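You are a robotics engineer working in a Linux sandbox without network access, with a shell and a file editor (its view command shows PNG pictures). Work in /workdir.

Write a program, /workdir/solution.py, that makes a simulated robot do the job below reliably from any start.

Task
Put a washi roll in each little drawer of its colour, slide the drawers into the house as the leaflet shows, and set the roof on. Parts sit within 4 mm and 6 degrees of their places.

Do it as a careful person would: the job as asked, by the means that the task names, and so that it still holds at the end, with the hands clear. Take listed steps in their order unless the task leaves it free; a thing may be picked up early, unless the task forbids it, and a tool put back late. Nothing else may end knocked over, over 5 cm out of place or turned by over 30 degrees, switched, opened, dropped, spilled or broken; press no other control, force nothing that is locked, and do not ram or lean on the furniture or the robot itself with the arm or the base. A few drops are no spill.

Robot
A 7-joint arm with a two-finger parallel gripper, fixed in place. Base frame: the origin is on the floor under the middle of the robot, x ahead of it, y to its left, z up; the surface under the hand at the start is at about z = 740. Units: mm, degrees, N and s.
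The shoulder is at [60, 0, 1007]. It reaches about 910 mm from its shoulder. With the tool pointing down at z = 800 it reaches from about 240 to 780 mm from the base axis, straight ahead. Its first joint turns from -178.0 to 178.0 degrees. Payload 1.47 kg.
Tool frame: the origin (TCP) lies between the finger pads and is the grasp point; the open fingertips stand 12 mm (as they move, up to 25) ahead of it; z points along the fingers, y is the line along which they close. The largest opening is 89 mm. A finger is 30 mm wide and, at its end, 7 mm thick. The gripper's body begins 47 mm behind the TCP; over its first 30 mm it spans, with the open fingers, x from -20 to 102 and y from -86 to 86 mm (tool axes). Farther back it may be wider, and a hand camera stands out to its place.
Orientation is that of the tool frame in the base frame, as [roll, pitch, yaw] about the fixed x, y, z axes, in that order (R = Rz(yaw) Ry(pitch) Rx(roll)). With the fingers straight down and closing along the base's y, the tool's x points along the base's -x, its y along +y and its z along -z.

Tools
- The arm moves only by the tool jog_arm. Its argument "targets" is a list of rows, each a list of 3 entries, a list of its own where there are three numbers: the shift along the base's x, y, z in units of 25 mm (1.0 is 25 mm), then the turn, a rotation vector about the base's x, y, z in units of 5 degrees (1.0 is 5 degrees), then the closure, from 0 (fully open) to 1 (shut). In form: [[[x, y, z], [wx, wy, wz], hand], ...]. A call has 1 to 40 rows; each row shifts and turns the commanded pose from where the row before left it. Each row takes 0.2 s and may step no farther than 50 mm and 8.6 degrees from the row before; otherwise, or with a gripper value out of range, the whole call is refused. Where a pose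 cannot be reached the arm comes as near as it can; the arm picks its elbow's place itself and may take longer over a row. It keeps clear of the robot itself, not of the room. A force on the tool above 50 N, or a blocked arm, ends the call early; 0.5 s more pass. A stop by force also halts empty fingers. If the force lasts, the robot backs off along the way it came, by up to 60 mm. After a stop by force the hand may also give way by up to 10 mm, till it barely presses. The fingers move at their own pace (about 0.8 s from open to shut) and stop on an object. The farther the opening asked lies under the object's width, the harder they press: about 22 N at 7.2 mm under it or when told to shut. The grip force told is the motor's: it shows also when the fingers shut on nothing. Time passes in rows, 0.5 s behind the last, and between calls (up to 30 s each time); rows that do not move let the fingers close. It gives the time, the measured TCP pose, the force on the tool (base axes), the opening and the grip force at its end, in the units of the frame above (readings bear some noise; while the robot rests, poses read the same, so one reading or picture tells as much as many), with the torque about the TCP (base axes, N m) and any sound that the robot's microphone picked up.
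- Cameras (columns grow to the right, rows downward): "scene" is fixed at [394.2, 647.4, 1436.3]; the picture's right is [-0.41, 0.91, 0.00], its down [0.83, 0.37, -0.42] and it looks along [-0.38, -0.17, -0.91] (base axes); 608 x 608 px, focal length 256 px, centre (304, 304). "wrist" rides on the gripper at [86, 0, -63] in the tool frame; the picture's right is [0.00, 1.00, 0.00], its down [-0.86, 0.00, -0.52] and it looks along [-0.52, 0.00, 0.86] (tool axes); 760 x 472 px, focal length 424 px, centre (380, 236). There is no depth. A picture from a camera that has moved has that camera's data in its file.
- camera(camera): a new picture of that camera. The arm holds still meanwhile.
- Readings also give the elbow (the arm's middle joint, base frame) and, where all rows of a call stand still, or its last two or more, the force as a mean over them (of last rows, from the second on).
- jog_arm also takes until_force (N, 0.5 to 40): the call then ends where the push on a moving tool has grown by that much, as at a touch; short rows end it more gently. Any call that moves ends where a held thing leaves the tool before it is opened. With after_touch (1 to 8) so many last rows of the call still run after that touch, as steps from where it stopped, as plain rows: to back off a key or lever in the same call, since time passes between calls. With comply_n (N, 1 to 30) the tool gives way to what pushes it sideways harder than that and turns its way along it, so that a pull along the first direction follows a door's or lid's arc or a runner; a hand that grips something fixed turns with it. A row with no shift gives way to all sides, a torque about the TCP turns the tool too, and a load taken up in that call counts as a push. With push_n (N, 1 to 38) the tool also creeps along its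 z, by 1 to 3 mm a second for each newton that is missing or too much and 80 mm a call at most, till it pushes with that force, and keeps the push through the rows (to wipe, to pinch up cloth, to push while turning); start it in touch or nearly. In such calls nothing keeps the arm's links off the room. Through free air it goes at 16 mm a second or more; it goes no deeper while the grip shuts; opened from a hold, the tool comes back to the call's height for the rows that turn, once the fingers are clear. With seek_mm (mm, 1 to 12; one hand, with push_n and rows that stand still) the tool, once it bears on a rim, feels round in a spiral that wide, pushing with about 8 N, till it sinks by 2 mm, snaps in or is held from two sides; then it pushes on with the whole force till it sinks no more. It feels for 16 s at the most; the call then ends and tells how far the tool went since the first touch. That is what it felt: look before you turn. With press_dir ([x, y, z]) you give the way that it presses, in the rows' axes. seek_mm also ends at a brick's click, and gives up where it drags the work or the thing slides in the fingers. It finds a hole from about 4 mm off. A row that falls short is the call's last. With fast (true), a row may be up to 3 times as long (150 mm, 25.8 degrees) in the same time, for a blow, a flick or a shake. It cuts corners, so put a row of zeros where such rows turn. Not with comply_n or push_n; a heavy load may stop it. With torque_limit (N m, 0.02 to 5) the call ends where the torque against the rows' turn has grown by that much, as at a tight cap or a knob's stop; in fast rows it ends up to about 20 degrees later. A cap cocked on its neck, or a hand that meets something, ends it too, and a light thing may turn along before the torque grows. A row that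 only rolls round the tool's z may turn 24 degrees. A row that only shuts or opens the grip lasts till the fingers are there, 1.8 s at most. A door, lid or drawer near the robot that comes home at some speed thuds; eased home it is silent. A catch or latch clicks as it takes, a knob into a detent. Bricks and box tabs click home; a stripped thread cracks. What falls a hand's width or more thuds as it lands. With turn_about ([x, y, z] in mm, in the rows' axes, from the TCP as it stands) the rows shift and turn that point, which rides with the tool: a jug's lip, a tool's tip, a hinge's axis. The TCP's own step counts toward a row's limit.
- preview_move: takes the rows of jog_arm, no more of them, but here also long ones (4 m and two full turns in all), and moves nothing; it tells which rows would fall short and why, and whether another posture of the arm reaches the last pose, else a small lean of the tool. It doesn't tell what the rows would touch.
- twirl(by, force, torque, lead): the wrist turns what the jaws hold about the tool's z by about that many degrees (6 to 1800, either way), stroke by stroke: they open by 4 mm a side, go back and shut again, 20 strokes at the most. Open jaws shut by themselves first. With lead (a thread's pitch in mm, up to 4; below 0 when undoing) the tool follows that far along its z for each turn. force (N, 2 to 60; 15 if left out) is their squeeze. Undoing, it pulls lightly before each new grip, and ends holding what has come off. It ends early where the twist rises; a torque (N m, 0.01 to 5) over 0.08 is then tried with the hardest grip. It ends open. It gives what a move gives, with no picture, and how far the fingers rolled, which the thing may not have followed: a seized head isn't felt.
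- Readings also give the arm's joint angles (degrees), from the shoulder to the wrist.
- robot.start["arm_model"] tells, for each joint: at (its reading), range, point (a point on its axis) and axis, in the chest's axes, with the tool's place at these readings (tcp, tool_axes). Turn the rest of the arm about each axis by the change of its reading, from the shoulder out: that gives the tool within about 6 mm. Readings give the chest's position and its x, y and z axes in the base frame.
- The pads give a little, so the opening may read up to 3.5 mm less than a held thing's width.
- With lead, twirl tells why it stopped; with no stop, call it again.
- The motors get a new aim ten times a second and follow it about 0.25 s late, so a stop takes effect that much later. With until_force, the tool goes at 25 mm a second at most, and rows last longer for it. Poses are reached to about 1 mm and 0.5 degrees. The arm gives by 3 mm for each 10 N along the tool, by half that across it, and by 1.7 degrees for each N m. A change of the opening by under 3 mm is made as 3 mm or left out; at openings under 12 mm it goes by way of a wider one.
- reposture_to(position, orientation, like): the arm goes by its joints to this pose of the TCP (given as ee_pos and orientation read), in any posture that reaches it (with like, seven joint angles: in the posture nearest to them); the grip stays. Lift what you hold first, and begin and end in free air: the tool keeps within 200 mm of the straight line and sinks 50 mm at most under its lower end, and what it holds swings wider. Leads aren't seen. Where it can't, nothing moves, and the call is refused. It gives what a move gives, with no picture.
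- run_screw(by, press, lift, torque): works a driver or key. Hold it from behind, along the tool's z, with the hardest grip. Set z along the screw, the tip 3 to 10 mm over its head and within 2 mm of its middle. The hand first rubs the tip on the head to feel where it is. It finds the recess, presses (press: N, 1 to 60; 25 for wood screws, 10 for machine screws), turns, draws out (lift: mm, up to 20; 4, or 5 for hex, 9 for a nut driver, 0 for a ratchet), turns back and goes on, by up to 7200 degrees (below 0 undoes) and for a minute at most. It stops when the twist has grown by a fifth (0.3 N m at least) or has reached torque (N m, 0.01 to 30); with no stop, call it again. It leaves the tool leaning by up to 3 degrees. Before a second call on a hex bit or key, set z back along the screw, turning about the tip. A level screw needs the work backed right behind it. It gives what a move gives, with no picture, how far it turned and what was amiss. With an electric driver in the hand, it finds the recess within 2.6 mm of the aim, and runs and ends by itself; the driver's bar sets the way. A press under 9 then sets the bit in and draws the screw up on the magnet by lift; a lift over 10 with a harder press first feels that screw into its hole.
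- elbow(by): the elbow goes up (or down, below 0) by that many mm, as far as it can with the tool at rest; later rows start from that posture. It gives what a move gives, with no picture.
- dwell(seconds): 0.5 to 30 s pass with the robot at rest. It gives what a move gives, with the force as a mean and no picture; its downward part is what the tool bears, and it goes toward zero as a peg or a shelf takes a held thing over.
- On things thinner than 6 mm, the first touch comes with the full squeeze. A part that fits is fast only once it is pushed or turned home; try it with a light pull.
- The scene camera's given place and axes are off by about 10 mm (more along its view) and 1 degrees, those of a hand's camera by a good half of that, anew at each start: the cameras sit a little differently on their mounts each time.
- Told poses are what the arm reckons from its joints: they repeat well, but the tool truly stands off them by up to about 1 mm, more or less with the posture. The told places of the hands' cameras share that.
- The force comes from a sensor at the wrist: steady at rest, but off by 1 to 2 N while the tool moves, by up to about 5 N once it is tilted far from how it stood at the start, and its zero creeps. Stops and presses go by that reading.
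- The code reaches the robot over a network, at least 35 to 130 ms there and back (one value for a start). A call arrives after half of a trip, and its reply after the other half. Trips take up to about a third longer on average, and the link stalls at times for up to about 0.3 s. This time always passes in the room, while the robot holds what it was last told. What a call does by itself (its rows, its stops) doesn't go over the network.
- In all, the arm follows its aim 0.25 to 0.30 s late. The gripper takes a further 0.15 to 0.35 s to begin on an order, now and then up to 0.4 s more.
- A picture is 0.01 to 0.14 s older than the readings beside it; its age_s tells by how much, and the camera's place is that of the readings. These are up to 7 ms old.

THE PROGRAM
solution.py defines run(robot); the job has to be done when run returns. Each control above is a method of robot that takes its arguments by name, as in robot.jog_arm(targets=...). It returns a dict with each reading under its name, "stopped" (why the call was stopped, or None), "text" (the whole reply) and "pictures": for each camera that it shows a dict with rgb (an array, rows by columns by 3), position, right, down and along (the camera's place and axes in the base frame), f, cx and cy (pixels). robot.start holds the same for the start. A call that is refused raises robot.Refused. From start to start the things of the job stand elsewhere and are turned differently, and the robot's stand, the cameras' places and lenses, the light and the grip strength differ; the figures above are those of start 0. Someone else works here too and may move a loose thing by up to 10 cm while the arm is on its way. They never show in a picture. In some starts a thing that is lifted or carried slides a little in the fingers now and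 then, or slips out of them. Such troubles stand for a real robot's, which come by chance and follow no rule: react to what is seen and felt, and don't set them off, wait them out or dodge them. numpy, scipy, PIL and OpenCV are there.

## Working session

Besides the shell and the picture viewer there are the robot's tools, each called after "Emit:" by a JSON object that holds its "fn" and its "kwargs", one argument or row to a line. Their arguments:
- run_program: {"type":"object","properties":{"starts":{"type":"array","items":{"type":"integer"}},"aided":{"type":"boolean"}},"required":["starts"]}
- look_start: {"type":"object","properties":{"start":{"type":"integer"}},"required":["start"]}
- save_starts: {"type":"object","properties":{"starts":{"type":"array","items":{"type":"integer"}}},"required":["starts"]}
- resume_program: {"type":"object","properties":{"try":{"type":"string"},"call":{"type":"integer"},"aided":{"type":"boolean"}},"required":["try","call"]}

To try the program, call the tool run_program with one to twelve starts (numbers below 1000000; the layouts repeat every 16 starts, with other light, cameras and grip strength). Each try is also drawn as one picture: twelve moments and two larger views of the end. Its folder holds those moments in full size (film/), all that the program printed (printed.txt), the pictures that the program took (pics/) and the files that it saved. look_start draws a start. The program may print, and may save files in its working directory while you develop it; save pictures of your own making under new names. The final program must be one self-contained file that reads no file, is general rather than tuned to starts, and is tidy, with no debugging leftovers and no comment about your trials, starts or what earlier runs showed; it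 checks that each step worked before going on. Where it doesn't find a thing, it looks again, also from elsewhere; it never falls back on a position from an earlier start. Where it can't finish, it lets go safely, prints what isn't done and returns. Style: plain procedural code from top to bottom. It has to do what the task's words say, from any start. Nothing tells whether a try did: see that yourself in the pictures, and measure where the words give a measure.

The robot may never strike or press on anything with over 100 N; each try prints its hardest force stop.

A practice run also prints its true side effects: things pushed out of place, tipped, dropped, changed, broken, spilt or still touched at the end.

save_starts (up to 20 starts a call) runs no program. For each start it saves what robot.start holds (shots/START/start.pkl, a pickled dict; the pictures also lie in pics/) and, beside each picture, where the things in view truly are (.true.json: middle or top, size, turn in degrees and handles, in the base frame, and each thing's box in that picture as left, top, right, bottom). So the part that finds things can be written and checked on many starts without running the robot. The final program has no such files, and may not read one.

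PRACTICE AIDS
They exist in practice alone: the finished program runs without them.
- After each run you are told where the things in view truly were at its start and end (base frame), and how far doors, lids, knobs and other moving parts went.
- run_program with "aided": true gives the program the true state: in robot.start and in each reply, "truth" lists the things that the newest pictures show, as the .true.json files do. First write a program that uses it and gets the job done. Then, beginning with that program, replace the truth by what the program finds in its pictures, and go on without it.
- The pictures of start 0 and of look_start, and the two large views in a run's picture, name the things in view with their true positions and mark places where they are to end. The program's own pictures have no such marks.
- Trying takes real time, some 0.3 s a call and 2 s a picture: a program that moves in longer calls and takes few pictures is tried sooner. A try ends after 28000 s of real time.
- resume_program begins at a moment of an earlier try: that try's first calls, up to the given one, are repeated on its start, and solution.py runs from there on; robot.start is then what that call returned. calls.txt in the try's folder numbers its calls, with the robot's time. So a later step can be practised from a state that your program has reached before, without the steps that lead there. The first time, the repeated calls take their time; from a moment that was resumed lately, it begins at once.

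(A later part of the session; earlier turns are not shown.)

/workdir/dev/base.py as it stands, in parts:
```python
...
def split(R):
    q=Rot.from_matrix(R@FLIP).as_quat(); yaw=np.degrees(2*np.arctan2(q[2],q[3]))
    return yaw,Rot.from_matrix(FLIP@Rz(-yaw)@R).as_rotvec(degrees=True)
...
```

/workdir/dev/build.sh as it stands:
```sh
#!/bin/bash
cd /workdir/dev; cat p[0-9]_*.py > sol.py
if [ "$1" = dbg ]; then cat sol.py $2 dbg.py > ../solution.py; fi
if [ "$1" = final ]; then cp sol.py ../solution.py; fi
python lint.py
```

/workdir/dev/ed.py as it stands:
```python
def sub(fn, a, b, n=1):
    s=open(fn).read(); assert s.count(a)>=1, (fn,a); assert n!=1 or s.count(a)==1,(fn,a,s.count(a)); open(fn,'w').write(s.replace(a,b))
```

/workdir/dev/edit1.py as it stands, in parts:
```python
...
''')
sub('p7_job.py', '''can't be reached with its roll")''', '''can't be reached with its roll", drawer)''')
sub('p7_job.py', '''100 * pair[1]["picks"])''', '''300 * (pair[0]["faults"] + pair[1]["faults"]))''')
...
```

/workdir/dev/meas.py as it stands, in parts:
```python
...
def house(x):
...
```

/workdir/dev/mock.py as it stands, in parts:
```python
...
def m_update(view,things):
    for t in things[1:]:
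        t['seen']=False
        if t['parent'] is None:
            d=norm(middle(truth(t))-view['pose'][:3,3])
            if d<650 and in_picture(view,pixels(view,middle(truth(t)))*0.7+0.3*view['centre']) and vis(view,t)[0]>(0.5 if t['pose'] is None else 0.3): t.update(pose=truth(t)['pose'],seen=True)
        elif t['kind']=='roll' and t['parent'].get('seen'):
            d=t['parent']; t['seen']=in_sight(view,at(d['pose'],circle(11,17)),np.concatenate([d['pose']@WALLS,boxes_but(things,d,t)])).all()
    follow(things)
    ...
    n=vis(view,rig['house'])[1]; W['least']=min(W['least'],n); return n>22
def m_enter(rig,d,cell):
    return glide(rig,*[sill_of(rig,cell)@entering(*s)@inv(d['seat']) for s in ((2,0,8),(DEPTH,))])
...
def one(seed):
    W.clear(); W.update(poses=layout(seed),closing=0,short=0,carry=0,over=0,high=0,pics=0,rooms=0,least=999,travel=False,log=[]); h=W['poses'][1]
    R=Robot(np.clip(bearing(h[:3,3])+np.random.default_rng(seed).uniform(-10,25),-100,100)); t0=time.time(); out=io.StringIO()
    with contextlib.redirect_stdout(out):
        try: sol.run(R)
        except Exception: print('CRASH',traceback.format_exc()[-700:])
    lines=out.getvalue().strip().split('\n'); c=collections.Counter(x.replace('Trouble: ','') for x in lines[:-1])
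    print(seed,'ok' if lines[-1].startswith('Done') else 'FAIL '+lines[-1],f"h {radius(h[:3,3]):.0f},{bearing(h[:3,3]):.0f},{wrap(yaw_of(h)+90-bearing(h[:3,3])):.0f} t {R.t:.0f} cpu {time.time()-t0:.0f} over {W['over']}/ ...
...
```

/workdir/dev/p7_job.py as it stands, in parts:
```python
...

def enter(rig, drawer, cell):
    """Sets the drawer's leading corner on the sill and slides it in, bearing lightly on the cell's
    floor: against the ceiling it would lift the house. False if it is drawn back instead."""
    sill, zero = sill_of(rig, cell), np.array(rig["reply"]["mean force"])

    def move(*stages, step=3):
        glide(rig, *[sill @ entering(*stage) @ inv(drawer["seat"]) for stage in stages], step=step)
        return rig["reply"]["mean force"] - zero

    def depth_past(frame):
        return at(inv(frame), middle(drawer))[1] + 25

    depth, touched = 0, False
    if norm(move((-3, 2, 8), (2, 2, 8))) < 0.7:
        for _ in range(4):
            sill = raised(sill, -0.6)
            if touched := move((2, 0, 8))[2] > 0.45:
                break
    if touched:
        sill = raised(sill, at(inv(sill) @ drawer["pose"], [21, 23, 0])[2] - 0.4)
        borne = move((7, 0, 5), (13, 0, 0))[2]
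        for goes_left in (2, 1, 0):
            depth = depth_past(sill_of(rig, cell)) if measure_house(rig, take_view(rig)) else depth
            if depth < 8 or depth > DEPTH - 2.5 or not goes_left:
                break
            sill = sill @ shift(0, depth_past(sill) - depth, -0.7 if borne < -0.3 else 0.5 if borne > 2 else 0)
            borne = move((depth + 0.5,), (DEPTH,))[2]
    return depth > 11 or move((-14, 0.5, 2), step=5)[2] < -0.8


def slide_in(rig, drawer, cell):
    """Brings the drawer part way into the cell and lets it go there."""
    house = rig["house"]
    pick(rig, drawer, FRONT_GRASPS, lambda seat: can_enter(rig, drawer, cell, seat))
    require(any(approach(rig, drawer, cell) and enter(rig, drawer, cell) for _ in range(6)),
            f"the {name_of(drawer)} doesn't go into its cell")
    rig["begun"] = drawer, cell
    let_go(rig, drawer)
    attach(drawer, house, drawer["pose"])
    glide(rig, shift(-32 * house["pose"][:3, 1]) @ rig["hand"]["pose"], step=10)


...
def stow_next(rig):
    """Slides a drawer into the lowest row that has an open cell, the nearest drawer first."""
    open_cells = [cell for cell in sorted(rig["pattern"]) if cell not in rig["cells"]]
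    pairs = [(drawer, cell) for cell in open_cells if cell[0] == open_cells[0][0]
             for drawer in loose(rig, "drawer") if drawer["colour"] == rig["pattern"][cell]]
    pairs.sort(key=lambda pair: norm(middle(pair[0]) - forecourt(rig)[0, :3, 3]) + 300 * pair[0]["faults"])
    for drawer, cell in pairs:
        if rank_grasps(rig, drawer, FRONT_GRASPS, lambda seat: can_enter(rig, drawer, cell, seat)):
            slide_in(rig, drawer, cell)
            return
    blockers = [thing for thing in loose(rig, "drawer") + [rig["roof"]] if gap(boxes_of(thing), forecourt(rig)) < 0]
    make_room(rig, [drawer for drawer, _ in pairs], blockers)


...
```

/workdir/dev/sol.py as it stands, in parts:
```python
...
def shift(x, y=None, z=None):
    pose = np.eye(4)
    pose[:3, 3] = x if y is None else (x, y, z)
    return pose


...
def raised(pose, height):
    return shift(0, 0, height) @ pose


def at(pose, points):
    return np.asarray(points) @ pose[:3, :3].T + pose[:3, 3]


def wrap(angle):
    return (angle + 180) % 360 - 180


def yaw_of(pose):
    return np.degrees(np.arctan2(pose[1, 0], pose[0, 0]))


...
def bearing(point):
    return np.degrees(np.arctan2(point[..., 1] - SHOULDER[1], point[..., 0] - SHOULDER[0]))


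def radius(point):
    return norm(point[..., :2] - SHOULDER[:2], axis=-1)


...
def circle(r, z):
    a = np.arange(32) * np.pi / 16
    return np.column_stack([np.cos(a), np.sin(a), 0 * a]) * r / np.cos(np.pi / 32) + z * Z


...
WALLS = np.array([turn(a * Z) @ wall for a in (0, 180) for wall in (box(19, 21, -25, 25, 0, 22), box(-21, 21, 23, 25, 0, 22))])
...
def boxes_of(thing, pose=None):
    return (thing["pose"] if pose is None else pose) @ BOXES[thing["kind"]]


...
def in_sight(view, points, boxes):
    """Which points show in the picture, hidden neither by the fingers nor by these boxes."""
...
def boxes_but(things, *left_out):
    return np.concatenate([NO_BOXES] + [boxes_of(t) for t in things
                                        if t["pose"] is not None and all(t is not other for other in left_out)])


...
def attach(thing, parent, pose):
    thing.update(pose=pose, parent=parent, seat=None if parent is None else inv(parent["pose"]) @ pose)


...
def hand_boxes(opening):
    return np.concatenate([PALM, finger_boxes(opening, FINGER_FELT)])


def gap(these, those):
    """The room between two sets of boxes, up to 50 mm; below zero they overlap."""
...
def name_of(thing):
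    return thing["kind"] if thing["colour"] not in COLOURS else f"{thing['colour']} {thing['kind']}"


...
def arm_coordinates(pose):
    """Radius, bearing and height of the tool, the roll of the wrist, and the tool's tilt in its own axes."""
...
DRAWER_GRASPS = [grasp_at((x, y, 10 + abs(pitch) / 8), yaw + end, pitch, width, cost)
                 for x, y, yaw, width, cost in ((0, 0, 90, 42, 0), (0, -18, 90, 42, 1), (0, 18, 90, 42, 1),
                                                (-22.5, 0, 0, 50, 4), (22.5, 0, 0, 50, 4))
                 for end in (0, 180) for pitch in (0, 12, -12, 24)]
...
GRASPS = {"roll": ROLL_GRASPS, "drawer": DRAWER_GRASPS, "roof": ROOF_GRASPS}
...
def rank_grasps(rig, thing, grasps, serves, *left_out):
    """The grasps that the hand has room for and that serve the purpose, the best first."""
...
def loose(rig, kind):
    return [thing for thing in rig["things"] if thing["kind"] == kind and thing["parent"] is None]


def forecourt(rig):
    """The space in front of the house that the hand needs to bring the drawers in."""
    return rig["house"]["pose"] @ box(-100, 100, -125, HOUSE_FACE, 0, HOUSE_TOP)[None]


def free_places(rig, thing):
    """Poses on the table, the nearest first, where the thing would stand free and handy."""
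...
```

View /workdir/dev/t.png

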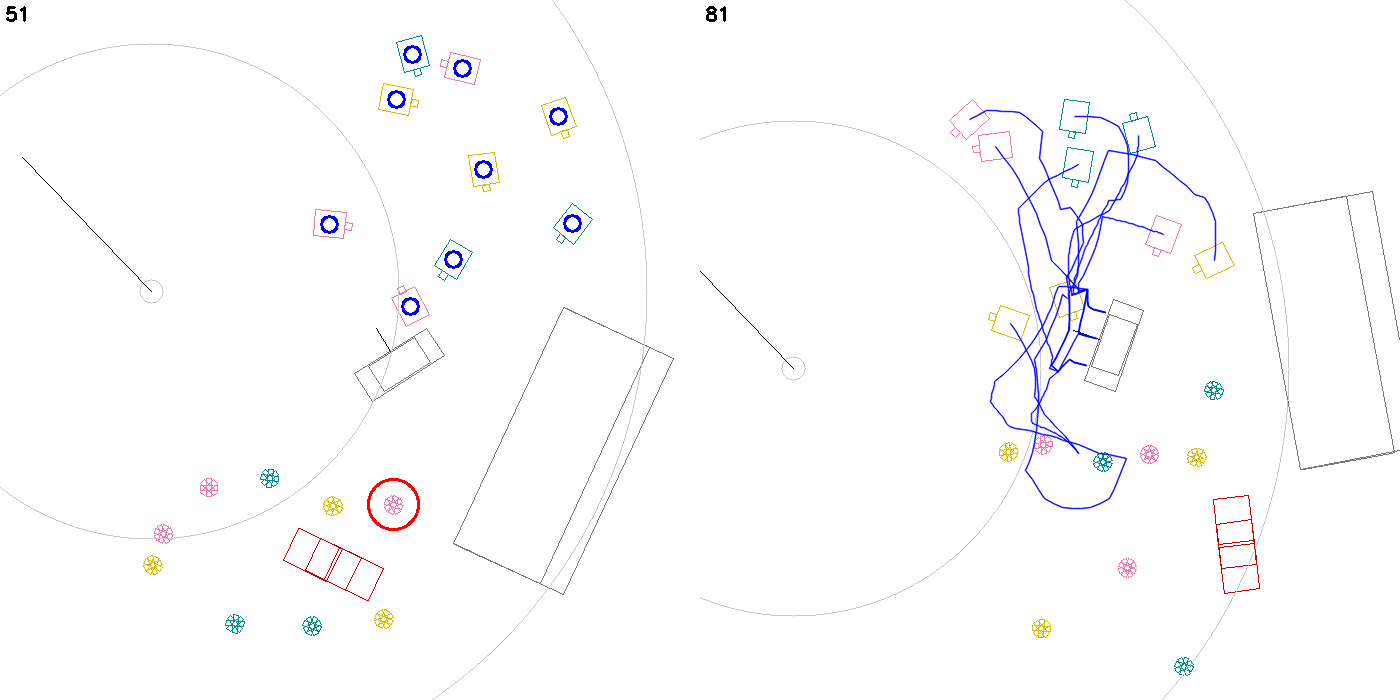

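```bash
cd /workdir/dev; cat > q2.py <<'E'
from mock import *
import mock
_pd=sol.put_down
def pd(rig,t):
    a=t['pose']; _pd(rig,t); b=t['pose']; H=inv(rig['house']['pose'])
    f=lambda p:f"({at(H,p[:3,3])[0]:.0f},{at(H,p[:3,3])[1]:.0f}) r{radius(p[:3,3]):.0f} b{bearing(p[:3,3]):.0f} rel{wrap(yaw_of(p)-bearing(p[:3,3])):.0f}"
    print('moved',name_of(t),[id(x) for x in rig['things']].index(id(t)),f(a),'->',f(b),'cells',sorted(rig['cells']),file=sys.stderr)
sol.put_down=pd
for s in sys.argv[1].split(','): one(int(s))
E
python q2.py 81,22,37
```

```text
81 ok h 519,4,-24 t 981 cpu 17 over 0/0/606 least 178 ['room yellow drawer', 'room yellow drawer', 'room yellow drawer', 'room yellow drawer', 'room yellow drawer', 'room yellow drawer', 'room pink drawer', 'room pink drawer'] 
22 ok h 427,85,180 t 878 cpu 15 over 3/0/523 least 178 ['room yellow drawer', 'room teal drawer', 'room pink drawer', 'room pink drawer', 'room pink drawer'] {"the yellow drawer can't be taken as it lies.": 2}
37 ok h 563,-39,-73 t 882 cpu 14 over 16/45/486 least 244 ['room teal drawer', 'room yellow drawer', 'room pink drawer', 'room pink drawer', 'room pink drawer'] moved teal drawer 3 (-332,-77) r672 b34 rel161 -> (-155,-123) r506 b26 rel45 cells []
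moved teal drawer 4 (-326,-185) r610 b42 rel-50 -> (-225,-69) r595 b27 rel0 cells []
moved teal drawer 5 (-255,-153) r565 b36 rel-45 -> (-155,-220) r445 b35 rel-0 cells []
moved yellow drawer 6 (-183,106) r702 b14 rel-79 -> (-293,-115) r619 b35 rel180 cells []
moved yellow drawer 7 (23,-170) r358 b12 rel-121 -> (183,5) r481 b-17 rel-0 cells []
moved yellow drawer 8 (-46,-97) r456 b14 rel5 -> (165,80) r557 b-15 rel-0 cells []
moved pink drawer 9 (-264,-343) r492 b55 rel-103 -> (-186,-141) r518 b30 rel180 cells [(0, 0), (0, 1)]
moved pink drawer 10 (-195,15) r635 b20 rel-41 -> (-189,-87) r556 b26 rel180 cells [(0, 0), (0, 1), (0, 2), (1, 0), (1, 1), (1, 2), (2, 1), (2, 2)]
moved yellow drawer 7 (286,68) r460 b124 rel-6 -> (-157,-36) r488 b66 rel0 cells [(0, 0), (0, 1), (0, 2), (1, 1)]
moved teal drawer 4 (174,-8) r469 b107 rel-13 -> (209,-44) r516 b109 rel0 cells [(0, 0), (0, 1), (0, 2), (1, 0), (1, 1)]
moved teal drawer 5 (485,-133) r742 b126 rel129 -> (220,-119) r589 b107 rel135 cells [(0, 0), (0, 1), (0, 2), (1, 0), (1, 1), (1, 2)]
moved yellow drawer 8 (349,-232) r746 b113 rel178 -> (201,-106) r570 b106 rel180 cells [(0, 0), (0, 1), (0, 2), (1, 0), (1, 1), (1, 2), (2, 1)]
moved pink drawer 10 (265,-229) r708 b107 rel82 -> (268,-142) r630 b110 rel45 cells [(0, 0), (0, 1), (0, 2), (1, 0), (1, 1), (1, 2), (2, 1), (2, 2)]
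moved teal drawer 4 (-192,-154) r731 b-23 rel19 -> (35,-227) r508 b-15 rel0 cells [(0, 0), (0, 1), (0, 2), (1, 1)]
moved yellow drawer 7 (-200,-344) r761 b-8 rel147 -> (45,-272) r507 b-10 rel-180 cells [(0, 0), (0, 1), (0, 2), (1, 1), (1, 2)]
moved teal drawer 5 (-123,35) r691 b-39 rel-107 -> (-6,-188) r546 b-19 rel180 cells [(0, 0), (0, 1), (0, 2), (1, 0), (1, 1), (1, 2)]
moved yellow drawer 8 (-212,-225) r754 b-17 rel146 -> (-78,-207) r619 b-18 rel135 cells [(0, 0), (0, 1), (0, 2), (1, 0), (1, 1), (1, 2), (2, 1)]
moved pink drawer 11 (-116,-65) r662 b-31 rel-38 -> (-6,-188) r546 b-19 rel180 cells [(0, 0), (0, 1), (0, 2), (1, 0), (1, 1), (1, 2), (2, 1), (2, 2)]
```

```bash
cd /workdir/dev; cat > q3.py <<'E'
from mock import *
import mock
_mr=mock._room
def mr(rig,w,b=()):
    for t in b:
        pl=free_places(rig,t)
        print(name_of(t),len(pl),[ (round(radius(p[:3,3])),round(bearing(p[:3,3]))) for p in pl[::4]],len(rank_grasps(rig,t,GRASPS[t['kind']],lambda s:True)),file=sys.stderr)
        for g in DRAWER_GRASPS[::4]:
            tool=t['pose']@g['tool']; print(round(arm_coordinates(tool)[3]),[(name_of(o),round(gap(tool@hand_boxes(g['span']+5),boxes_of(o)),1)) for o in rig['things'] if o not in () and o is not t and o['parent'] is not t and gap(tool@hand_boxes(g['span']+5),boxes_of(o))<3],file=sys.stderr)
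    sys.exit()
mock._room=mr
one(81)
E
python q3.py
```

```text
(no output)
```

```bash
cd /workdir/dev; cat > q3.py <<'E'
from mock import *
import mock
def mr(rig,w,b=()):
    H=inv(rig['house']['pose'])
    print(sys._getframe(2).f_code.co_name,[(name_of(t),at(H,t['pose'][:3,3])) for t in w],len(b),file=sys.stderr)
    for t in loose(rig,'drawer'): print(name_of(t),at(H,t['pose'][:3,3]),gap(boxes_of(t),forecourt(rig)),file=sys.stderr)
    sys.exit()
mock._room=mr
one(81)
E
python q3.py
```

```text
stow_next [('yellow drawer', array([-45.9, -97.2,   6. ])), ('yellow drawer', array([  22.8, -169.7,    6. ])), ('pink drawer', array([-194.9,   14.5,    6. ])), ('yellow drawer', array([-183.5,  106. ,    6. ])), ('teal drawer', array([-254.7, -153.3,    6. ])), ('pink drawer', array([-237.1, -288.4,    6. ])), ('teal drawer', array([-332.1,  -77.2,    6. ])), ('teal drawer', array([-326.4, -184.7,    6. ])), ('pink drawer', array([-263.8, -343. ,    6. ]))] 0
teal drawer [-332.1  -77.2    6. ] 50.0
teal drawer [-326.4 -184.7    6. ] 50.0
teal drawer [-254.7 -153.3    6. ] 50.0
yellow drawer [-183.5  106.     6. ] 50.0
yellow drawer [  22.8 -169.7    6. ] 19.37539850171065
yellow drawer [-45.9 -97.2   6. ] 0.0
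pink drawer [-263.8 -343.     6. ] 50.0
pink drawer [-194.9   14.5    6. ] 50.0
pink drawer [-237.1 -288.4    6. ] 50.0
```

```bash
cd /workdir/dev; python - <<'E'
from ed import sub
sub('p7_job.py','gap(boxes_of(thing), forecourt(rig)) < 0]','gap(boxes_of(thing), forecourt(rig)) < 1]')
sub('mock.py','''        if t['parent'] is None:
            d=norm''','''        home=[d for d in things if d['kind']=='drawer' and d['pose'] is not None and t['kind']=='roll' and t['pose'] is None and t['last'] is not None and norm((d['pose']-t['last'])[:3,3])<8]
        if home:
            d=home[0]
            if d['seen'] and in_sight(view,at(d['pose'],circle(11,17)),np.concatenate([d['pose']@WALLS,boxes_but(things,d,t)])).all(): attach(t,d,t['last']); t['seen']=True
        elif t['parent'] is None:
            d=norm''')
E
cat dbg.py; cat e1.py | head -40; ls ../runs | tail -20; grep -c "" ../runs/031_start96/trace.txt; grep -n "enter" ../runs/031_start96/trace.txt | head -60
```

```text
# ======== DEBUG
import pickle, sys, time
_n = [0]; _log = []
_take_view, _update, _note = take_view, update_things, note
_rig = {}
def take_view(rig):
    v = _take_view(rig)
    r = _rig["r"]; f = sys._getframe(1); names = []
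    while f and f.f_code.co_name != "run" and len(names) < 4: names.append(f"{f.f_code.co_name}:{f.f_lineno}"); f = f.f_back
    p = dict(r["pictures"]["wrist"]); p["rgb"] = cv2.imencode(".png", p["rgb"])[1]
    ix = {id(t): k for k, t in enumerate(rig["things"])}
    snap = lambda: [dict(t, parent=None if t["parent"] is None else ix.get(id(t["parent"]), -1)) for t in rig["things"]]
    _log.append(dict(pic=p, tool=rig["hand"]["pose"], mount=rig["mount"], told=v["told"], fingers=v["fingers"], where=names, truth=r.get("truth"), before=snap(), rig={k: rig[k] for k in ("closure", "width") if k in rig},
                     clock=rig["reply"]["clock"], opening=rig["reply"]["opening"], force=rig["reply"]["force"], joints=rig["reply"]["joint angles"]))
    _rig["snap"] = snap
    return v
def update_things(view, things):
    _update(view, things); _log[-1]["after"] = _rig["snap"]()
_events = []
def note(rig, reply):
    _note(rig, reply)
    if reply.get("stopped") and not (sys._getframe(3).f_code.co_name == "glide" and sys._getframe(5).f_code.co_name in ("lower_roof", "put_down", "run") and "force on" in reply["stopped"]):
        f = sys._getframe(2); names = []
        while f and len(names) < 2:
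            if f.f_code.co_name not in ("glide", "g", "pass_through"): names.append(f"{f.f_code.co_name}:{f.f_lineno}")
            f = f.f_back
        print("STOP", len(_log), reply["stopped"][15:50], reply["force"], *names)
_require = require
def require(condition, trouble, *a):
    if not condition: print(f"[{len(_log)}]", end=" ")
    _require(condition, trouble, *a)
def _trace(name, text):
    f = globals()[name]
    def g(*a, **k):
        n = len(_log); r = f(*a, **k); t = text(r, *a)
        if t: open("trace.txt", "a").write(f"{n}-{len(_log)} {name} {t}\n")
        return r
    globals()[name] = g
_trace("fill", lambda r, rig, d, roll: f"{d['colour']} {roll['seat'][:3, 3].round(1)}")
_trace("slide_in", lambda r, rig, d, cell: f"{d['colour']} {cell}")
_trace("enter", lambda r, rig, *a: f"{r} {rig['house']['pose'][:3, 3].round(1)} {yaw_of(rig['house']['pose']):.1f}")
_pass = pass_through
def pass_through(rig, poses, **kw):
    j = rig["reply"]["joint angles"]; r = _pass(rig, poses, **kw)
    if not r and not rig["reply"]["stopped"]:
        open("trace.txt", "a").write(f"{len(_log)} SHORT {sys._getframe(1).f_code.co_name} {j} {arm_coordinates(poses[0]).round()} -> {arm_coordinates(poses[-1]).round()} at {arm_coordinates(rig['hand']['pose']).round()} {rig['reply']['joint angles']} {rig['reply']['text'][:330]!r}\n")
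    return r
_glide = glide
def glide(rig, *goals, **kw):
    r = _glide(rig, *goals, **kw); f = sys._getframe(1)
    if f.f_code.co_name == "move":
        g = f.f_locals; o = f.f_back.f_locals; S = sill_of(rig, o["cell"]); P = inv(S) @ g["drawer"]["pose"]; G = entering(*g["stages"][-1]); p = [0, 25 - max(g["stages"][-1][0], 0), 0]
        open("trace.txt", "a").write(f"   {g['stages'][-1]} dz {(g['sill'] - S)[2, 3]:.2f} err {(at(P, p) - at(G, p)).round(1)} {turn_of(inv(G) @ P).round(1)} f {(S[:3, :3].T @ (rig['reply']['mean force'] - g['zero'])).round(1)}\n")
    return r
_trace("house_stands", lambda r, rig, w: f"{r} {w} " + ("None" if rig['house']['pose'] is None else f"{rig['house']['pose'][:3, 3].round(1)} {yaw_of(rig['house']['pose']):.1f}"))
_trace("stands_out", lambda r, rig, cell: f"{cell} {r}")
_straighten = straighten
def straighten(rig, limit):
    j = rig['reply']['joint angles']; t = rig['reply']['clock']; _straighten(rig, limit)
    if t != rig['reply']['clock']: open("trace.txt", "a").write(f"{len(_log)} straighten {limit} {load_of(rig) is not None} {np.round(j[:3])} {np.round(rig['reply']['joint angles'][:3])}\n")
_trace("lower_roof", lambda r, rig, p: f"{r}")
_trace("shift_house", lambda r, rig: f"{rig['house']['pose'][:3, 3].round(1)} {yaw_of(rig['house']['pose']):.1f}")
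_trace("put_down", lambda r, rig, t: name_of(t))
_trace("lose", lambda r, t, things: f"{name_of(t)} {t['last'] is not None and t['last'][:3, 3].round()}")
_trace("set_roof", lambda r, rig: f"{rig['roof']['seat'] is not None and rig['roof']['seat'][:3, 3].round(1)}")
_run = run
class _Robot:
    def __init__(s, r): s.r = r; s.start = r.start
    def __getattr__(s, k): return getattr(s.r, k)
    def camera(s, **kw):
        _rig["r"] = s.r.camera(**kw); return _rig["r"]
    def preview_move(s, **kw):
        r = s.r.preview_move(**kw)
        if "every row" not in r["text"]:
            g = sys._getframe(1).f_locals
            if "goal" not in g: return r
            open("previews.txt", "a").write(f"{len(_log)} {arm_coordinates(g['rig']['hand']['pose']).round()} {g['rig']['reply']['joint angles']} -> {arm_coordinates(g['goal']).round()} n={len(kw['targets'])} {r['text'][:400]}\n")
        return r
def run(robot):
    t0 = time.time(); np.set_printoptions(suppress=True, linewidth=200)
    try: _run(_Robot(robot))
    except Exception:
        import traceback; print("CRASH", "".join(traceback.format_exc().split("During handling")[-1].splitlines(True)[-7:]))
    finally:
        pickle.dump(_log, open("log.pkl", "wb")); print("pictures", len(_log), "real", round(time.time() - t0))
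from v import *
import re
for run in sys.argv[1:]:
    L=load(run); tr=open(sorted(glob.glob(f'/workdir/runs/*{run}'))[-1]+'/trace.txt').read().split('\n')
    for n,line in enumerate(tr):
        m=re.match(r'(\d+)-(\d+) slide_in (\w+) \((\d), (\d)\)',line)
        if not m: continue
        i=int(m[2]); cell=int(m[4]),int(m[5]); l=L[i]; v=view_of(l); T=state(l); h=T[1]
        h=fit(v,h,boxes_but(T,h),SPREAD['house']); S=sill_of({'house':h},cell)
        out=float(tr[n+2].split()[-1]) if 'stands_out' in tr[n+2] and 'None' not in tr[n+2] else 30
        d=fit(v,dict(kind='drawer',colour=m[3],pose=S@shift(0,25-out,0)),boxes_of(h),(2,2,1,3,1,3))
        P=inv(S)@d['pose']; h2=state(L[i+2],'before')[1]
        st=[re.sub(r'.*dz (\S+) err \[(.*?)\].*f \[(.*)\]',lambda k:k[1]+' f'+','.join(k[3].split()),x) for x in tr[n-4:n-1]]
        print(run[-2:],i,cell,'drag %5.1f'%((inv(h['pose'])@h2['pose'])[1,3]),'out',out,'knob',at(P,[0,-36,11])-[0,0,11],'rot',turn_of(P),round(d['support'],1),' | '.join(st))
029_start83
029_start85
030_start77
031_start100
031_start101
031_start102
031_start103
031_start104
031_start105
031_start106
031_start107
031_start96
031_start97
031_start98
031_start99
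032_start98
033_start98
034_start98
035_start98
036_start74
154
18:80-82 enter True [172.7 601.  740.1] -28.4
30:89-90 enter False [176.2 604.9 740.1] -30.0
37:92-93 enter False [178.6 608.8 740.5] -31.8
43:95-97 enter True [179.8 609.9 740.5] -32.7
55:104-106 enter True [180.4 612.4 740.3] -31.5
67:113-115 enter True [181.4 614.5 740.3] -30.5
78:122-124 enter True [182.9 618.3 740.2] -28.2
90:131-133 enter True [184.2 619.4 740.3] -28.4
99:140-140 enter False [184.6 619.7 740.3] -28.6
106:142-143 enter False [185.7 622.9 740.4] -30.4
113:145-147 enter True [186.9 625.3 740.2] -32.0
124:154-156 enter True [187.1 626.3 740.3] -32.3
135:163-165 enter True [188.  629.  740.2] -31.2
```

```bash
cd /workdir/dev; sed -n 10,125p ../runs/031_start96/trace.txt; grep -l "enter False" ../runs/0[23]*/trace.txt
```

```text
67-69 put_down roof
70-75 fill pink [0.  0.6 2.1]
78-79 house_stands True 8 [172.5 600.1 740. ] -28.6
   (2, 2, 8) dz 0.00 err [ 0.5 -0.2 -0.1] [ 0.1 -0.2 -0.3] f [0.1 0.1 0. ]
   (2, 0, 8) dz -0.60 err [ 0.1 -0.2  0. ] [ 0.1 -0.2 -0.3] f [-0.2 -0.  -0.1]
   (2, 0, 8) dz -1.20 err [-0.1 -0.4 -0.9] [ 0.1 -0.2 -0.2] f [-0.4 -0.8  0.9]
   (13, 0, 0) dz -1.23 err [-0.7 -0.6 -0.4] [ 0.2 -0.2  0.2] f [-0.4 -0.4  1.3]
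   (20.0,) dz -1.42 err [-0.1 -0.  -0.6] [ 0.2 -0.1 -0.5] f [-0.1 -0.4  1.2]
80-82 enter True [172.7 601.  740.1] -28.4
75-82 slide_in yellow (0, 1)
82-83 house_stands True 25 [172.7 601.1 740.2] -28.3
83-83 stands_out (0, 1) 32.5
83-84 house_stands True 25 [172.9 601.3 740.2] -28.2
84-84 stands_out (0, 1) 1.5
87-88 house_stands True 8 [173.  601.4 740.1] -28.3
   (2, 2, 8) dz 0.00 err [-0.4 -0.3 -0.5] [-0.2  0.2 -0. ] f [-0.  -0.  -0.2]
   (2, 0, 8) dz -0.60 err [-0.7 -0.5 -0.6] [-0.2  0.2 -0. ] f [-0.3 -0.3  0.3]
   (2, 0, 8) dz -1.20 err [-0.6 -0.5 -0.7] [ 0.2 -0.  -0.1] f [-0.1 -0.6  1.8]
   (13, 0, 0) dz -1.12 err [-0.2  0.  -0.6] [ 0.1  0.  -0.1] f [ 0.3 -0.2  1. ]
   (-14, 0.5, 2) dz -1.22 err [ 0.9 -6.1 -1.4] [-0.2  0.3  1.6] f [-0.3  0.2 -0.3]
89-90 enter False [176.2 604.9 740.1] -30.0
90-91 house_stands True 8 [175.8 604.8 739.9] -29.8
   (2, 2, 8) dz 0.00 err [ 0.1 -0.  -0.5] [-0.   0.1  0.1] f [0.1 0.  0.1]
   (2, 0, 8) dz -0.60 err [-0.  -0.4 -0.4] [-0.   0.1  0.1] f [ 0.1 -0.4  0.3]
   (2, 0, 8) dz -1.20 err [-0.  -0.4 -0.5] [0.2 0.  0.1] f [ 0.3 -0.6  1.9]
   (13, 0, 0) dz -0.91 err [ 0.3  0.4 -0.5] [ 0.2 -0.   0.1] f [0.3 0.2 1.1]
   (-14, 0.5, 2) dz -1.51 err [ 1.6 -6.2 -1.8] [-0.2  0.1  2.1] f [0.  0.3 0.1]
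92-93 enter False [178.6 608.8 740.5] -31.8
93-94 house_stands True 8 [179.  608.5 740.1] -31.9
   (2, 2, 8) dz 0.00 err [ 0.4 -0.2  0.1] [-0.3  0.1 -0.2] f [-0.   0.1  0.3]
   (2, 0, 8) dz -0.60 err [-0.   0.1 -0.2] [-0.3  0.1 -0.2] f [0.4 0.1 0.7]
   (13, 0, 0) dz -0.64 err [-0.7  0.6 -0.2] [ 0.2 -0.  -0.1] f [-0.1 -0.2  1.2]
   (20.0,) dz -0.67 err [0.6 0.6 0. ] [ 0.1 -0.1  0.8] f [ 0.1 -0.4  1.8]
95-97 enter True [179.8 609.9 740.5] -32.7
84-97 slide_in teal (0, 0)
97-98 house_stands True 25 [180.  610.1 740. ] -32.8
98-98 stands_out (0, 0) 30.5
98-99 house_stands True 25 [179.9 610.2 740.2] -32.8
99-99 stands_out (0, 0) -1.0
102-103 house_stands True 8 [179.9 610.5 740.1] -32.9
   (2, 2, 8) dz 0.00 err [-0.5 -0.3  0. ] [-0.2  0.3 -0.1] f [-0.1 -0.1  0. ]
   (2, 0, 8) dz -0.60 err [0.2 0.2 0. ] [-0.2  0.3 -0.1] f [ 0.1 -0.2  0.3]
   (2, 0, 8) dz -1.20 err [ 0.1  0.3 -0.2] [ 0.   0.2 -0. ] f [ 0.2 -0.5  1.9]
   (13, 0, 0) dz -0.67 err [-0.7  0.1 -0.5] [ 0.4  0.3 -0. ] f [ 0.2 -0.9  1.7]
   (20.0,) dz -0.90 err [-0.5  0.5 -0.8] [ 0.3  0.3 -1.5] f [-0.5 -1.4  2.6]
104-106 enter True [180.4 612.4 740.3] -31.5
99-106 slide_in pink (0, 2)
106-107 house_stands True 25 [180.5 612.6 740. ] -31.2
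107-107 stands_out (0, 2) 32.0
107-108 house_stands True 25 [180.8 613.2 740.3] -31.0
108-108 stands_out (0, 2) 1.0
111-112 house_stands True 8 [180.8 612.9 740.2] -31.0
   (2, 2, 8) dz 0.00 err [ 0.5  0.2 -0.4] [-0.1  0.1 -0. ] f [-0.2  0.2  0.1]
   (2, 0, 8) dz -0.60 err [ 0.1 -0.3 -0.4] [-0.2  0.1 -0. ] f [-0.1  0.   0.3]
   (2, 0, 8) dz -1.20 err [ 0.2 -0.2 -0.7] [ 0. -0. -0.] f [-0.1 -0.5  1.7]
   (13, 0, 0) dz -1.13 err [ 0.   0.9 -0.5] [0.2 0.2 0.1] f [-0.2 -0.1  0.6]
   (20.0,) dz -1.40 err [-0.6  0.4 -0.8] [ 0.2  0.1 -0.5] f [-0.4 -0.1  0.5]
113-115 enter True [181.4 614.5 740.3] -30.5
108-115 slide_in pink (1, 1)
115-116 house_stands True 25 [181.7 614.5 740.3] -30.3
116-116 stands_out (1, 1) 31.5
116-117 house_stands True 25 [181.7 614.9 739.9] -30.3
117-117 stands_out (1, 1) 0.0
120-121 house_stands True 8 [181.8 615.1 740.1] -30.4
   (2, 2, 8) dz 0.00 err [-0.2  0.6 -0.3] [ 0.2 -0.1 -0.1] f [-0.2  0.   0.5]
   (2, 0, 8) dz -0.60 err [-0.4  0.1 -0.6] [ 0.2 -0.1 -0.1] f [-0.4 -0.3  0.9]
   (13, 0, 0) dz -0.94 err [-0.2  0.5 -0.7] [0.1 0.1 0. ] f [-0.  -0.2  1.1]
   (20.0,) dz -1.21 err [ 0.2  1.  -1.1] [-0.1 -0.1 -2.2] f [-0.  -0.3  0.8]
122-124 enter True [182.9 618.3 740.2] -28.2
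117-124 slide_in teal (1, 2)
124-125 house_stands True 25 [182.7 618.7 740.1] -28.1
125-125 stands_out (1, 2) 31.5
125-126 house_stands True 25 [183.1 619.  740. ] -27.7
126-126 stands_out (1, 2) -1.5
129-130 house_stands True 8 [183.4 618.5 740.2] -27.8
   (2, 2, 8) dz 0.00 err [0.3 0.7 0.2] [ 0.1  0.  -0.2] f [-0.4 -0.2  0.1]
   (2, 0, 8) dz -0.60 err [ 0.   0.5 -0.1] [ 0.1  0.  -0.2] f [-0.  -0.3  0.1]
   (2, 0, 8) dz -1.20 err [ 0.   0.5 -0.2] [ 0.3 -0.1 -0.2] f [ 0.2 -0.7  1.8]
   (13, 0, 0) dz -0.61 err [-0.1  0.3 -0.4] [-0.2  0.1 -0.2] f [-0.1  0.1  0.8]
   (20.0,) dz -0.67 err [ 0.6  0.  -0.4] [-0.2  0.1  0.1] f [ 0.1 -0.5  0.6]
131-133 enter True [184.2 619.4 740.3] -28.4
126-133 slide_in yellow (1, 0)
133-134 house_stands True 25 [184.3 619.8 740. ] -28.2
134-134 stands_out (1, 0) 33.0
134-135 house_stands True 25 [184.4 620.  740.3] -28.5
135-135 stands_out (1, 0) 0.0
138-139 house_stands True 8 [184.3 619.9 740.2] -28.5
   (2, 2, 8) dz 0.00 err [-0.  -0.3 -0.7] [ 0.1  0.1 -0.2] f [ 0.  -0.6  0.5]
   (-14, 0.5, 2) dz 0.00 err [-0.   0.2 -0.5] [-0.   0.2 -0. ] f [ 0.  -0.2  0.3]
140-140 enter False [184.6 619.7 740.3] -28.6
140-141 house_stands True 8 [184.4 619.5 740.1] -28.6
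   (2, 2, 8) dz 0.00 err [-0.  -0.1 -0.3] [0.2 0.1 0.1] f [-0.1  0.1 -0.1]
   (2, 0, 8) dz -0.60 err [-0.4 -0.5 -0.5] [0.2 0.1 0.1] f [-0.1  0.3  0.1]
   (2, 0, 8) dz -1.20 err [-0.1 -0.3 -0.9] [0.3 0.1 0.1] f [-0.1  0.   0.9]
   (13, 0, 0) dz -1.35 err [-1.2  0.1 -1.1] [ 0.3 -0.1  0.1] f [-0.4 -1.   2.8]
   (-14, 0.5, 2) dz -1.50 err [ 1.4 -4.6 -2.3] [-0.3 -0.1  1.6] f [0.1 0.1 0. ]
142-143 enter False [185.7 622.9 740.4] -30.4
143-144 house_stands True 8 [185.6 623.1 740.3] -30.3
   (2, 2, 8) dz 0.00 err [-0.3  0.2 -0.6] [-0.  -0.2 -0. ] f [-0.3 -0.3  0.3]
   (2, 0, 8) dz -0.60 err [-0.6 -0.  -0.5] [-0.  -0.2 -0. ] f [-0.1 -0.3  0.1]
   (2, 0, 8) dz -1.20 err [-0.6 -0.1 -0.6] [ 0.2 -0.3 -0. ] f [ 0.  -0.7  1.8]
   (13, 0, 0) dz -0.94 err [-0.3  1.  -0.9] [ 0.1 -0.2 -0.2] f [ 0.1 -0.3  1.3]
   (20.0,) dz -0.73 err [ 0.2  0.4 -0.5] [ 0.1 -0.2  1.4] f [-0.2 -1.6  2.7]
145-147 enter True [186.9 625.3 740.2] -32.0
135-147 slide_in pink (2, 0)
147-148 house_stands True 25 [187.2 625.7 739.8] -32.0
148-148 stands_out (2, 0) 31.5
148-149 house_stands True 25 [187.3 626.1 740.2] -32.0
149-149 stands_out (2, 0) -0.5
152-153 house_stands True 8 [187.4 625.9 740.2] -32.1
   (2, 2, 8) dz 0.00 err [ 0.4  0.5 -0.6] [ 0.1 -0.2 -0.2] f [-0.2  0.2  0.1]
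   (2, 0, 8) dz -0.60 err [-0.1  0.5 -0.3] [ 0.2 -0.2 -0.1] f [-0.2  0.5  0.5]
   (13, 0, 0) dz -0.65 err [-0.1  1.1 -0.4] [ 0.2 -0.1 -0.1] f [-0.3  0.1  1.9]
   (20.0,) dz -0.76 err [-1.3 -0.5 -0.6] [-0.  -0.1 -0.1] f [ 0.1 -1.3  3.4]
154-156 enter True [187.1 626.3 740.3] -32.3
149-156 slide_in teal (2, 1)
../runs/023_start49/trace.txt
../runs/024_start73/trace.txt
../runs/027_start77/trace.txt
../runs/031_start103/trace.txt
../runs/031_start96/trace.txt
```

```bash
cd /workdir/dev; python - <<'E'
from ed import sub
sub('p7_job.py','''def enter(rig, drawer, cell):
    """Sets the drawer's leading corner on the sill and slides it in, bearing lightly on the cell's
    floor: against the ceiling it would lift the house. False if it is drawn back instead."""
''','''def enter(rig, drawer, cell, aside):
    """Sets the drawer's leading corner on the sill and slides it in, so many mm toward that corner's
    wall and bearing lightly on the cell's floor: against the ceiling it would lift the house.
    False if it is drawn back instead."""
''')
sub('p7_job.py','''        sill = raised(sill, at(inv(sill) @ drawer["pose"], [21, 23, 0])[2] - 0.4)
''','''        sill = sill @ shift(aside, 0, at(inv(sill) @ drawer["pose"], [21, 23, 0])[2] - 0.4)
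''')
sub('p7_job.py','''enter(rig, drawer, cell) for _ in range(6)),''','''enter(rig, drawer, cell, aside) for aside in (0.6, 1.2, 0.6, 0, 1.8, 0.6)),''')
sub('mock.py','def m_enter(rig,d,cell):','def m_enter(rig,d,cell,aside):')
E
cat mk.py; python mk.py 031_start96 84; ./build.sh dbg x_res.py
```

```text
"""mk.py RUN PIC [body.py]: writes x_res.py that restores the state at that picture; prints the call number"""
from v import *; import base64, zlib
run,i=sys.argv[1],int(sys.argv[2]); L=load(run); l=L[i]; d=sorted(glob.glob(f'/workdir/runs/*{run}'))[-1]
calls=[int(x.split()[0]) for x in open(d+'/calls.txt') if x.strip().endswith('camera')]
import os; L0=load(os.environ.get('BASE',run)); k=max(n for n,x in enumerate(L0) if len(x['where'])>1 and x['where'][1].startswith('survey') and any('learn_the' in w for w in x['where'])); T=state(L0[k])
if 'BASE' in os.environ: calls=calls[-len(L):]
flat=[t for t in T[3:] if lean_of(t['pose'])<6]
S=dict(things=l.get('after',l['before']),mount=l['mount'],camera=inv(l['tool'])@l['told'],middle=bearing(middle(T[1])),
  places=[(a["pose"]+b["pose"])[:3,3]/2 for a,b in itertools.combinations_with_replacement(flat,2) if a["kind"]==b["kind"]],
  table=ConvexHull([t["pose"][:2,3] for t in T]).equations,opening=l['opening'],extra=l.get('rig',{}))
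open('x_res.py','w').write(f'''
def restore(robot):
    import base64, zlib, pickle
    S = pickle.loads(zlib.decompress(base64.b64decode({base64.b64encode(zlib.compress(pickle.dumps(S)))!r})))
    things = S.pop("things"); hand = {{}}
    for t in things: t["parent"] = None if t["parent"] is None else hand if t["parent"] < 0 else things[t["parent"]]
    rig = {{"robot": robot, "things": things, "leaflet": things[0], "house": things[1], "roof": things[2], "hand": hand, "aim": np.eye(4), "begun": None, "cells": {{}},
           "pattern": {{(r, c): dict(t="teal", y="yellow", p="pink")[row[c]] for r, row in enumerate(("typ", "ypt", "pty")) for c in range(3)}}}}
    for t in things: t.setdefault("faults", 0)
    extra = S.pop("extra"); opening = S.pop("opening"); rig.update(S); load = load_of(rig)
    rig["width"] = load and dict(roll=30, roof=57.2, drawer=42 if opening < 45 else 50)[load["kind"]]
    rig["closure"] = 1 - (rig["width"] - SQUEEZE[load["kind"]] if load else opening) / WIDEST
    rig.update(extra)
    for t in things:
        if t["kind"] == "drawer" and t["parent"] is things[1]:
            cell = min(rig["pattern"], key=lambda c: norm((inv(sill_of(rig, c)) @ t["pose"])[[0, 2], 3]))
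            if (inv(sill_of(rig, cell)) @ t["pose"])[1, 3] > 22.7: rig["cells"][cell] = t
            else: rig["begun"] = t, cell
    note(rig, robot.jog_arm(targets=[[[0, 0, 0], [0, 0, 0], rig["closure"]]] * 2))
    return rig
'''+(open(sys.argv[3]).read() if len(sys.argv)>3 else '''
def run(robot):
    work(restore(robot))
'''))
print(d.split('/')[-1],'call',calls[i])
031_start96 call 290
```

Emit:
{"fn": "resume_program", "kwargs": {
  "try": "031_start96",
  "call": 290
}}

```text
start 96: the program ran to its end; ended at 1115 s after 362 calls; force stops 0; side effects: none; picture: runs/037_start96/film.png
truly, at the start (base frame, mm): drawer house middle [172.0, 600.0, 789.0], turned -29.0 degrees; teal matchbox tray middle [-209.0, 467.0, 757.0], turned 111.0 degrees; teal washi roll middle [477.0, 493.0, 753.0], turned 105.0 degrees; yellow matchbox tray middle [-4.0, 496.0, 757.0], turned 176.0 degrees; yellow washi roll middle [432.0, 406.0, 751.0], turned 91.0 degrees; pink matchbox tray middle [-96.0, 646.0, 757.0], turned -1.0 degrees; pink washi roll middle [530.0, 625.0, 753.0], turned -95.0 degrees; yellow matchbox tray middle [-248.0, 543.0, 757.0], turned 79.0 degrees; yellow washi roll middle [368.0, 595.0, 753.0], turned 124.0 degrees; pink matchbox tray middle [-176.0, 647.0, 757.0], turned -1.0 degrees; pink washi roll middle [563.0, 441.0, 753.0], turned -111.0 degrees; teal matchbox tray middle [-118.0, 448.0, 757.0], turned -83.0 degrees; teal washi roll middle [539.0, 492.0, 753.0], turned -170.0 degrees; pink matchbox tray middle [-98.0, 551.0, 757.0], turned -1.0 degrees; pink washi roll middle [495.0, 403.0, 751.0], turned -106.0 degrees; teal matchbox tray middle [-16.0, 403.0, 757.0], turned 107.0 degrees
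truly, at the end (base frame, mm): drawer house middle [192.0, 628.0, 789.0], turned -24.0 degrees; teal matchbox tray middle [189.0, 622.0, 815.0], turned -24.0 degrees; yellow matchbox tray middle [188.0, 621.0, 765.0], turned -24.0 degrees; pink matchbox tray middle [189.0, 622.0, 790.0], turned -24.0 degrees; yellow matchbox tray middle [230.0, 603.0, 815.0], turned -24.0 degrees; pink matchbox tray middle [148.0, 641.0, 815.0], turned -24.0 degrees; teal matchbox tray middle [230.0, 604.0, 790.0], turned -24.0 degrees; pink matchbox tray middle [230.0, 604.0, 765.0], turned -24.0 degrees; teal matchbox tray middle [148.0, 641.0, 765.0], turned -24.0 degrees; yellow matchbox tray middle [148.0, 641.0, 790.0], turned -24.0 degrees; card roof middle [192.0, 628.0, 856.0], turned 156.0 degrees; drawer house parts board middle [-118.0, 551.0, 743.0], turned -1.0 degrees; drawer house parts board middle [438.0, 565.0, 743.0], turned -2.0 degrees; drawer house leaflet middle [192.0, 878.0, 873.0], turned 0.0 degrees
[34] Trouble: the teal drawer isn't where it was.
Done: the drawers are filled and in the house, and the roof is on.
pictures 89 real 476
```

```bash
cd /workdir/dev; grep -v "house_stands\|stands_out" ../runs/037_start96/trace.txt
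```

```text
   (2, 2, 8) dz 0.00 err [-0.4  0.5  0. ] [ 0.1  0.2 -0.2] f [ 0.2 -0.1  0.1]
   (2, 0, 8) dz -0.60 err [ 0.1 -0.  -0.9] [ 0.2  0.2 -0.2] f [ 0.1 -0.2  1. ]
   (13, 0, 0) dz -1.34 err [-0.4 -0.3 -1.4] [0.1 0.1 0.1] f [ 0.1 -0.7  2.1]
   (-14, 0.5, 2) dz -1.04 err [ 1.4 -5.9 -2.1] [-0.3  0.1  1.4] f [ 0.3 -0.1 -0.1]
5-6 enter False [175.3 604.8 740.1] -29.8
   (2, 2, 8) dz 0.00 err [ 0.2 -0.4 -0.1] [ 0.2  0.2 -0.3] f [-0.1 -0.1 -0.1]
   (2, 0, 8) dz -0.60 err [ 0.1 -0.7 -0.6] [ 0.2  0.1 -0.3] f [-0.1 -0.1  0.2]
   (2, 0, 8) dz -1.20 err [ 0.  -0.7 -0.7] [ 0.4  0.1 -0.3] f [ 0.2 -0.6  1.8]
   (13, 0, 0) dz -1.13 err [ 0.7  0.1 -0.6] [0.2 0.3 0.1] f [ 0.2 -0.3  2.1]
   (-14, 0.5, 2) dz -1.38 err [ 2.7 -7.2 -2. ] [-0.4  0.1  1.9] f [ 0.2 -0.1  0. ]
8-9 enter False [179.1 609.1 740.2] -31.7
   (2, 2, 8) dz 0.00 err [ 0.   0.5 -0. ] [ 0.   0.  -0.1] f [-0.1 -0.1 -0.4]
   (2, 0, 8) dz -0.60 err [-0.4  0.  -0.2] [ 0.   0.  -0.1] f [-0.2 -0.4 -0.4]
   (2, 0, 8) dz -1.20 err [-0.3  0.4 -0.3] [ 0.2 -0.1 -0.1] f [-0.  -0.2  1.4]
   (13, 0, 0) dz -0.63 err [ 0.6  0.4 -0.5] [0.  0.1 0.2] f [-0.2 -0.1  0.6]
   (20.0,) dz -0.68 err [-0.4  0.4 -0.4] [-0.1  0.1  0.9] f [-0.1 -0.  -0.2]
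11-13 enter True [180.4 610.3 740.5] -32.2
0-13 slide_in teal (0, 0)
   (2, 2, 8) dz 0.00 err [ 1.  -0.1  0.6] [ 0.1  0.1 -0.3] f [0.4 0.2 0. ]
   (2, 0, 8) dz -0.60 err [ 0.5 -0.  -0.4] [ 0.2  0.1 -0.2] f [ 0.1 -0.3  1. ]
   (13, 0, 0) dz -0.89 err [ 0.7  0.9 -0.3] [ 0.2 -0.   0. ] f [ 0.7 -0.9  1.9]
   (20.0,) dz -1.09 err [-0.   0.1 -0.6] [ 0.1  0.1 -2.2] f [-0.8 -1.   2.6]
20-22 enter True [181.8 613.7 740.2] -30.0
15-22 slide_in pink (0, 2)
25-25 lose pink roll [-177.  653.  748.]
   (2, 2, 8) dz 0.00 err [-0.3  0.   0. ] [ 0.1 -0.3 -0.1] f [ 0.3  0.2 -0.1]
   (2, 0, 8) dz -0.60 err [ 0.4 -0.6 -0.2] [ 0.1 -0.3 -0.1] f [0.2 0.3 0.1]
   (2, 0, 8) dz -1.20 err [ 0.2 -0.6 -1. ] [ 0.1 -0.3 -0.1] f [0.3 0.2 0.3]
   (2, 0, 8) dz -1.80 err [ 0.2 -0.7 -1.1] [ 0.3 -0.3 -0.1] f [ 0.4 -0.4  1.7]
   (13, 0, 0) dz -1.37 err [ 0.9  0.1 -0.9] [ 0.4 -0.  -0.1] f [ 0.5 -1.2  3.3]
   (20.0,) dz -1.11 err [ 0.8 -0.3 -1. ] [ 0.3  0.  -1.6] f [-0.3 -0.8  2.5]
29-31 enter True [184.5 617.5 740.3] -28.0
24-31 slide_in pink (1, 1)
34-34 lose teal drawer [-115.  453.  739.]
   (2, 2, 8) dz 0.00 err [ 0.2 -0.3  0.3] [-0.  -0.1 -0.1] f [ 0.1 -0.5 -0.3]
   (2, 0, 8) dz -0.60 err [-0.2 -0.6 -1. ] [-0.  -0.1 -0.1] f [ 0.1 -0.2 -0.3]
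   (2, 0, 8) dz -1.20 err [-0.2 -0.6 -1. ] [-0.  -0.1 -0.1] f [ 0.1 -0.2 -0.3]
   (2, 0, 8) dz -1.80 err [-0.1 -0.6 -1.4] [ 0.1 -0.1 -0.1] f [ 0.2 -0.5  1.2]
   (13, 0, 0) dz -1.77 err [ 0.2 -0.1 -1.4] [0.2 0.1 0.3] f [-0.2 -0.3  1.4]
   (-14, 0.5, 2) dz -1.60 err [-0.7 -6.  -1.5] [-0.2  0.  -2.4] f [ 0.  -0.2  0.1]
39-40 enter False [185.7 621.6 740.1] -25.6
   (2, 2, 8) dz 0.00 err [-0.1 -0.7 -0.3] [-0.1  0.  -0. ] f [-0.2 -0.   0.1]
   (2, 0, 8) dz -0.60 err [-0.2 -0.1 -0.5] [ 0.  0. -0.] f [-0.4 -0.1  0.8]
   (13, 0, 0) dz -0.87 err [ 0.8  0.4 -0.6] [ 0.  -0.2  0.1] f [ 0.2 -0.1  1. ]
   (20.0,) dz -1.24 err [ 0.8  0.  -0.9] [ 0.  -0.1 -1.9] f [-0.2 -1.2  2.9]
42-44 enter True [186.8 622.5 740.4] -24.6
34-44 slide_in teal (1, 2)
   (2, 2, 8) dz 0.00 err [-0.3 -0.4 -1. ] [-0.2  0.1  0. ] f [ 0.  -0.2 -0. ]
   (2, 0, 8) dz -0.60 err [ 0.1  0.4 -0.7] [-0.1  0.1 -0.1] f [-0.2 -0.2  0.6]
   (13, 0, 0) dz -1.11 err [ 1.2 -0.1 -0.5] [-0.1  0.1  0.2] f [-0.6 -0.8  1.3]
   (20.0,) dz -1.52 err [ 0.8  0.5 -0.9] [0.  0.1 0.9] f [-0.1 -0.8  2.7]
51-53 enter True [188.4 624.3 740.3] -25.3
46-53 slide_in yellow (1, 0)
   (2, 2, 8) dz 0.00 err [ 0.1 -0.1 -0.2] [ 0.2 -0.1  0.2] f [-0.   0.1 -0.1]
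   (2, 0, 8) dz -0.60 err [-0.1  0.4 -0.2] [ 0.2 -0.1  0.2] f [-0.1  0.  -0. ]
   (2, 0, 8) dz -1.20 err [-0.1  0.5 -0.5] [ 0.3 -0.2  0.2] f [0.2 0.1 1.3]
   (13, 0, 0) dz -0.84 err [ 0.9  0.8 -0.9] [-0. -0. -0.] f [ 0.3 -0.2  1.3]
   (20.0,) dz -0.80 err [ 1.  -0.1 -0.6] [0.  0.1 0.5] f [-0.7 -0.5  2.1]
60-62 enter True [189.5 625.2 740.2] -25.8
55-62 slide_in pink (2, 0)
   (2, 2, 8) dz 0.00 err [-0.2 -0.1 -0.1] [ 0.1 -0.2  0.3] f [-0.  -0.3 -0.3]
   (2, 0, 8) dz -0.60 err [-0.3  0.7 -0.1] [ 0.1 -0.2  0.2] f [-0.1 -0.3  0.3]
   (2, 0, 8) dz -1.20 err [ 0.5  0.1 -0.7] [ 0.1 -0.2  0.2] f [-0.1 -0.4  0.7]
   (13, 0, 0) dz -1.02 err [ 1.   0.3 -0.2] [0.4 0.1 0.4] f [-0.4 -0.1  1.5]
   (20.0,) dz -1.20 err [ 0.3 -0.1 -0.4] [ 0.1  0.1 -0.7] f [-0.1 -0.4  0.4]
69-71 enter True [189.9 626.5 740.2] -25.5
64-71 slide_in teal (2, 1)
   (2, 2, 8) dz 0.00 err [-0.1 -0.   0.3] [0.2 0.  0.1] f [-0.2 -0.2 -0.1]
   (2, 0, 8) dz -0.60 err [ 0.7  0.2 -0.8] [0.2 0.  0.1] f [-0.2 -0.6  0.5]
   (13, 0, 0) dz -1.23 err [ 1.3  0.2 -0.7] [ 0.   0.  -0.1] f [-0.3 -0.4  1.2]
   (20.0,) dz -1.23 err [ 0.8  0.3 -1. ] [ 0.1  0.2 -1.1] f [-0.5 -0.9  2.4]
78-80 enter True [191.4 628.2 740.3] -24.0
73-80 slide_in yellow (2, 2)
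87-88 lower_roof True
83-89 set_roof [ 0.3 -0.8 89.4]
```

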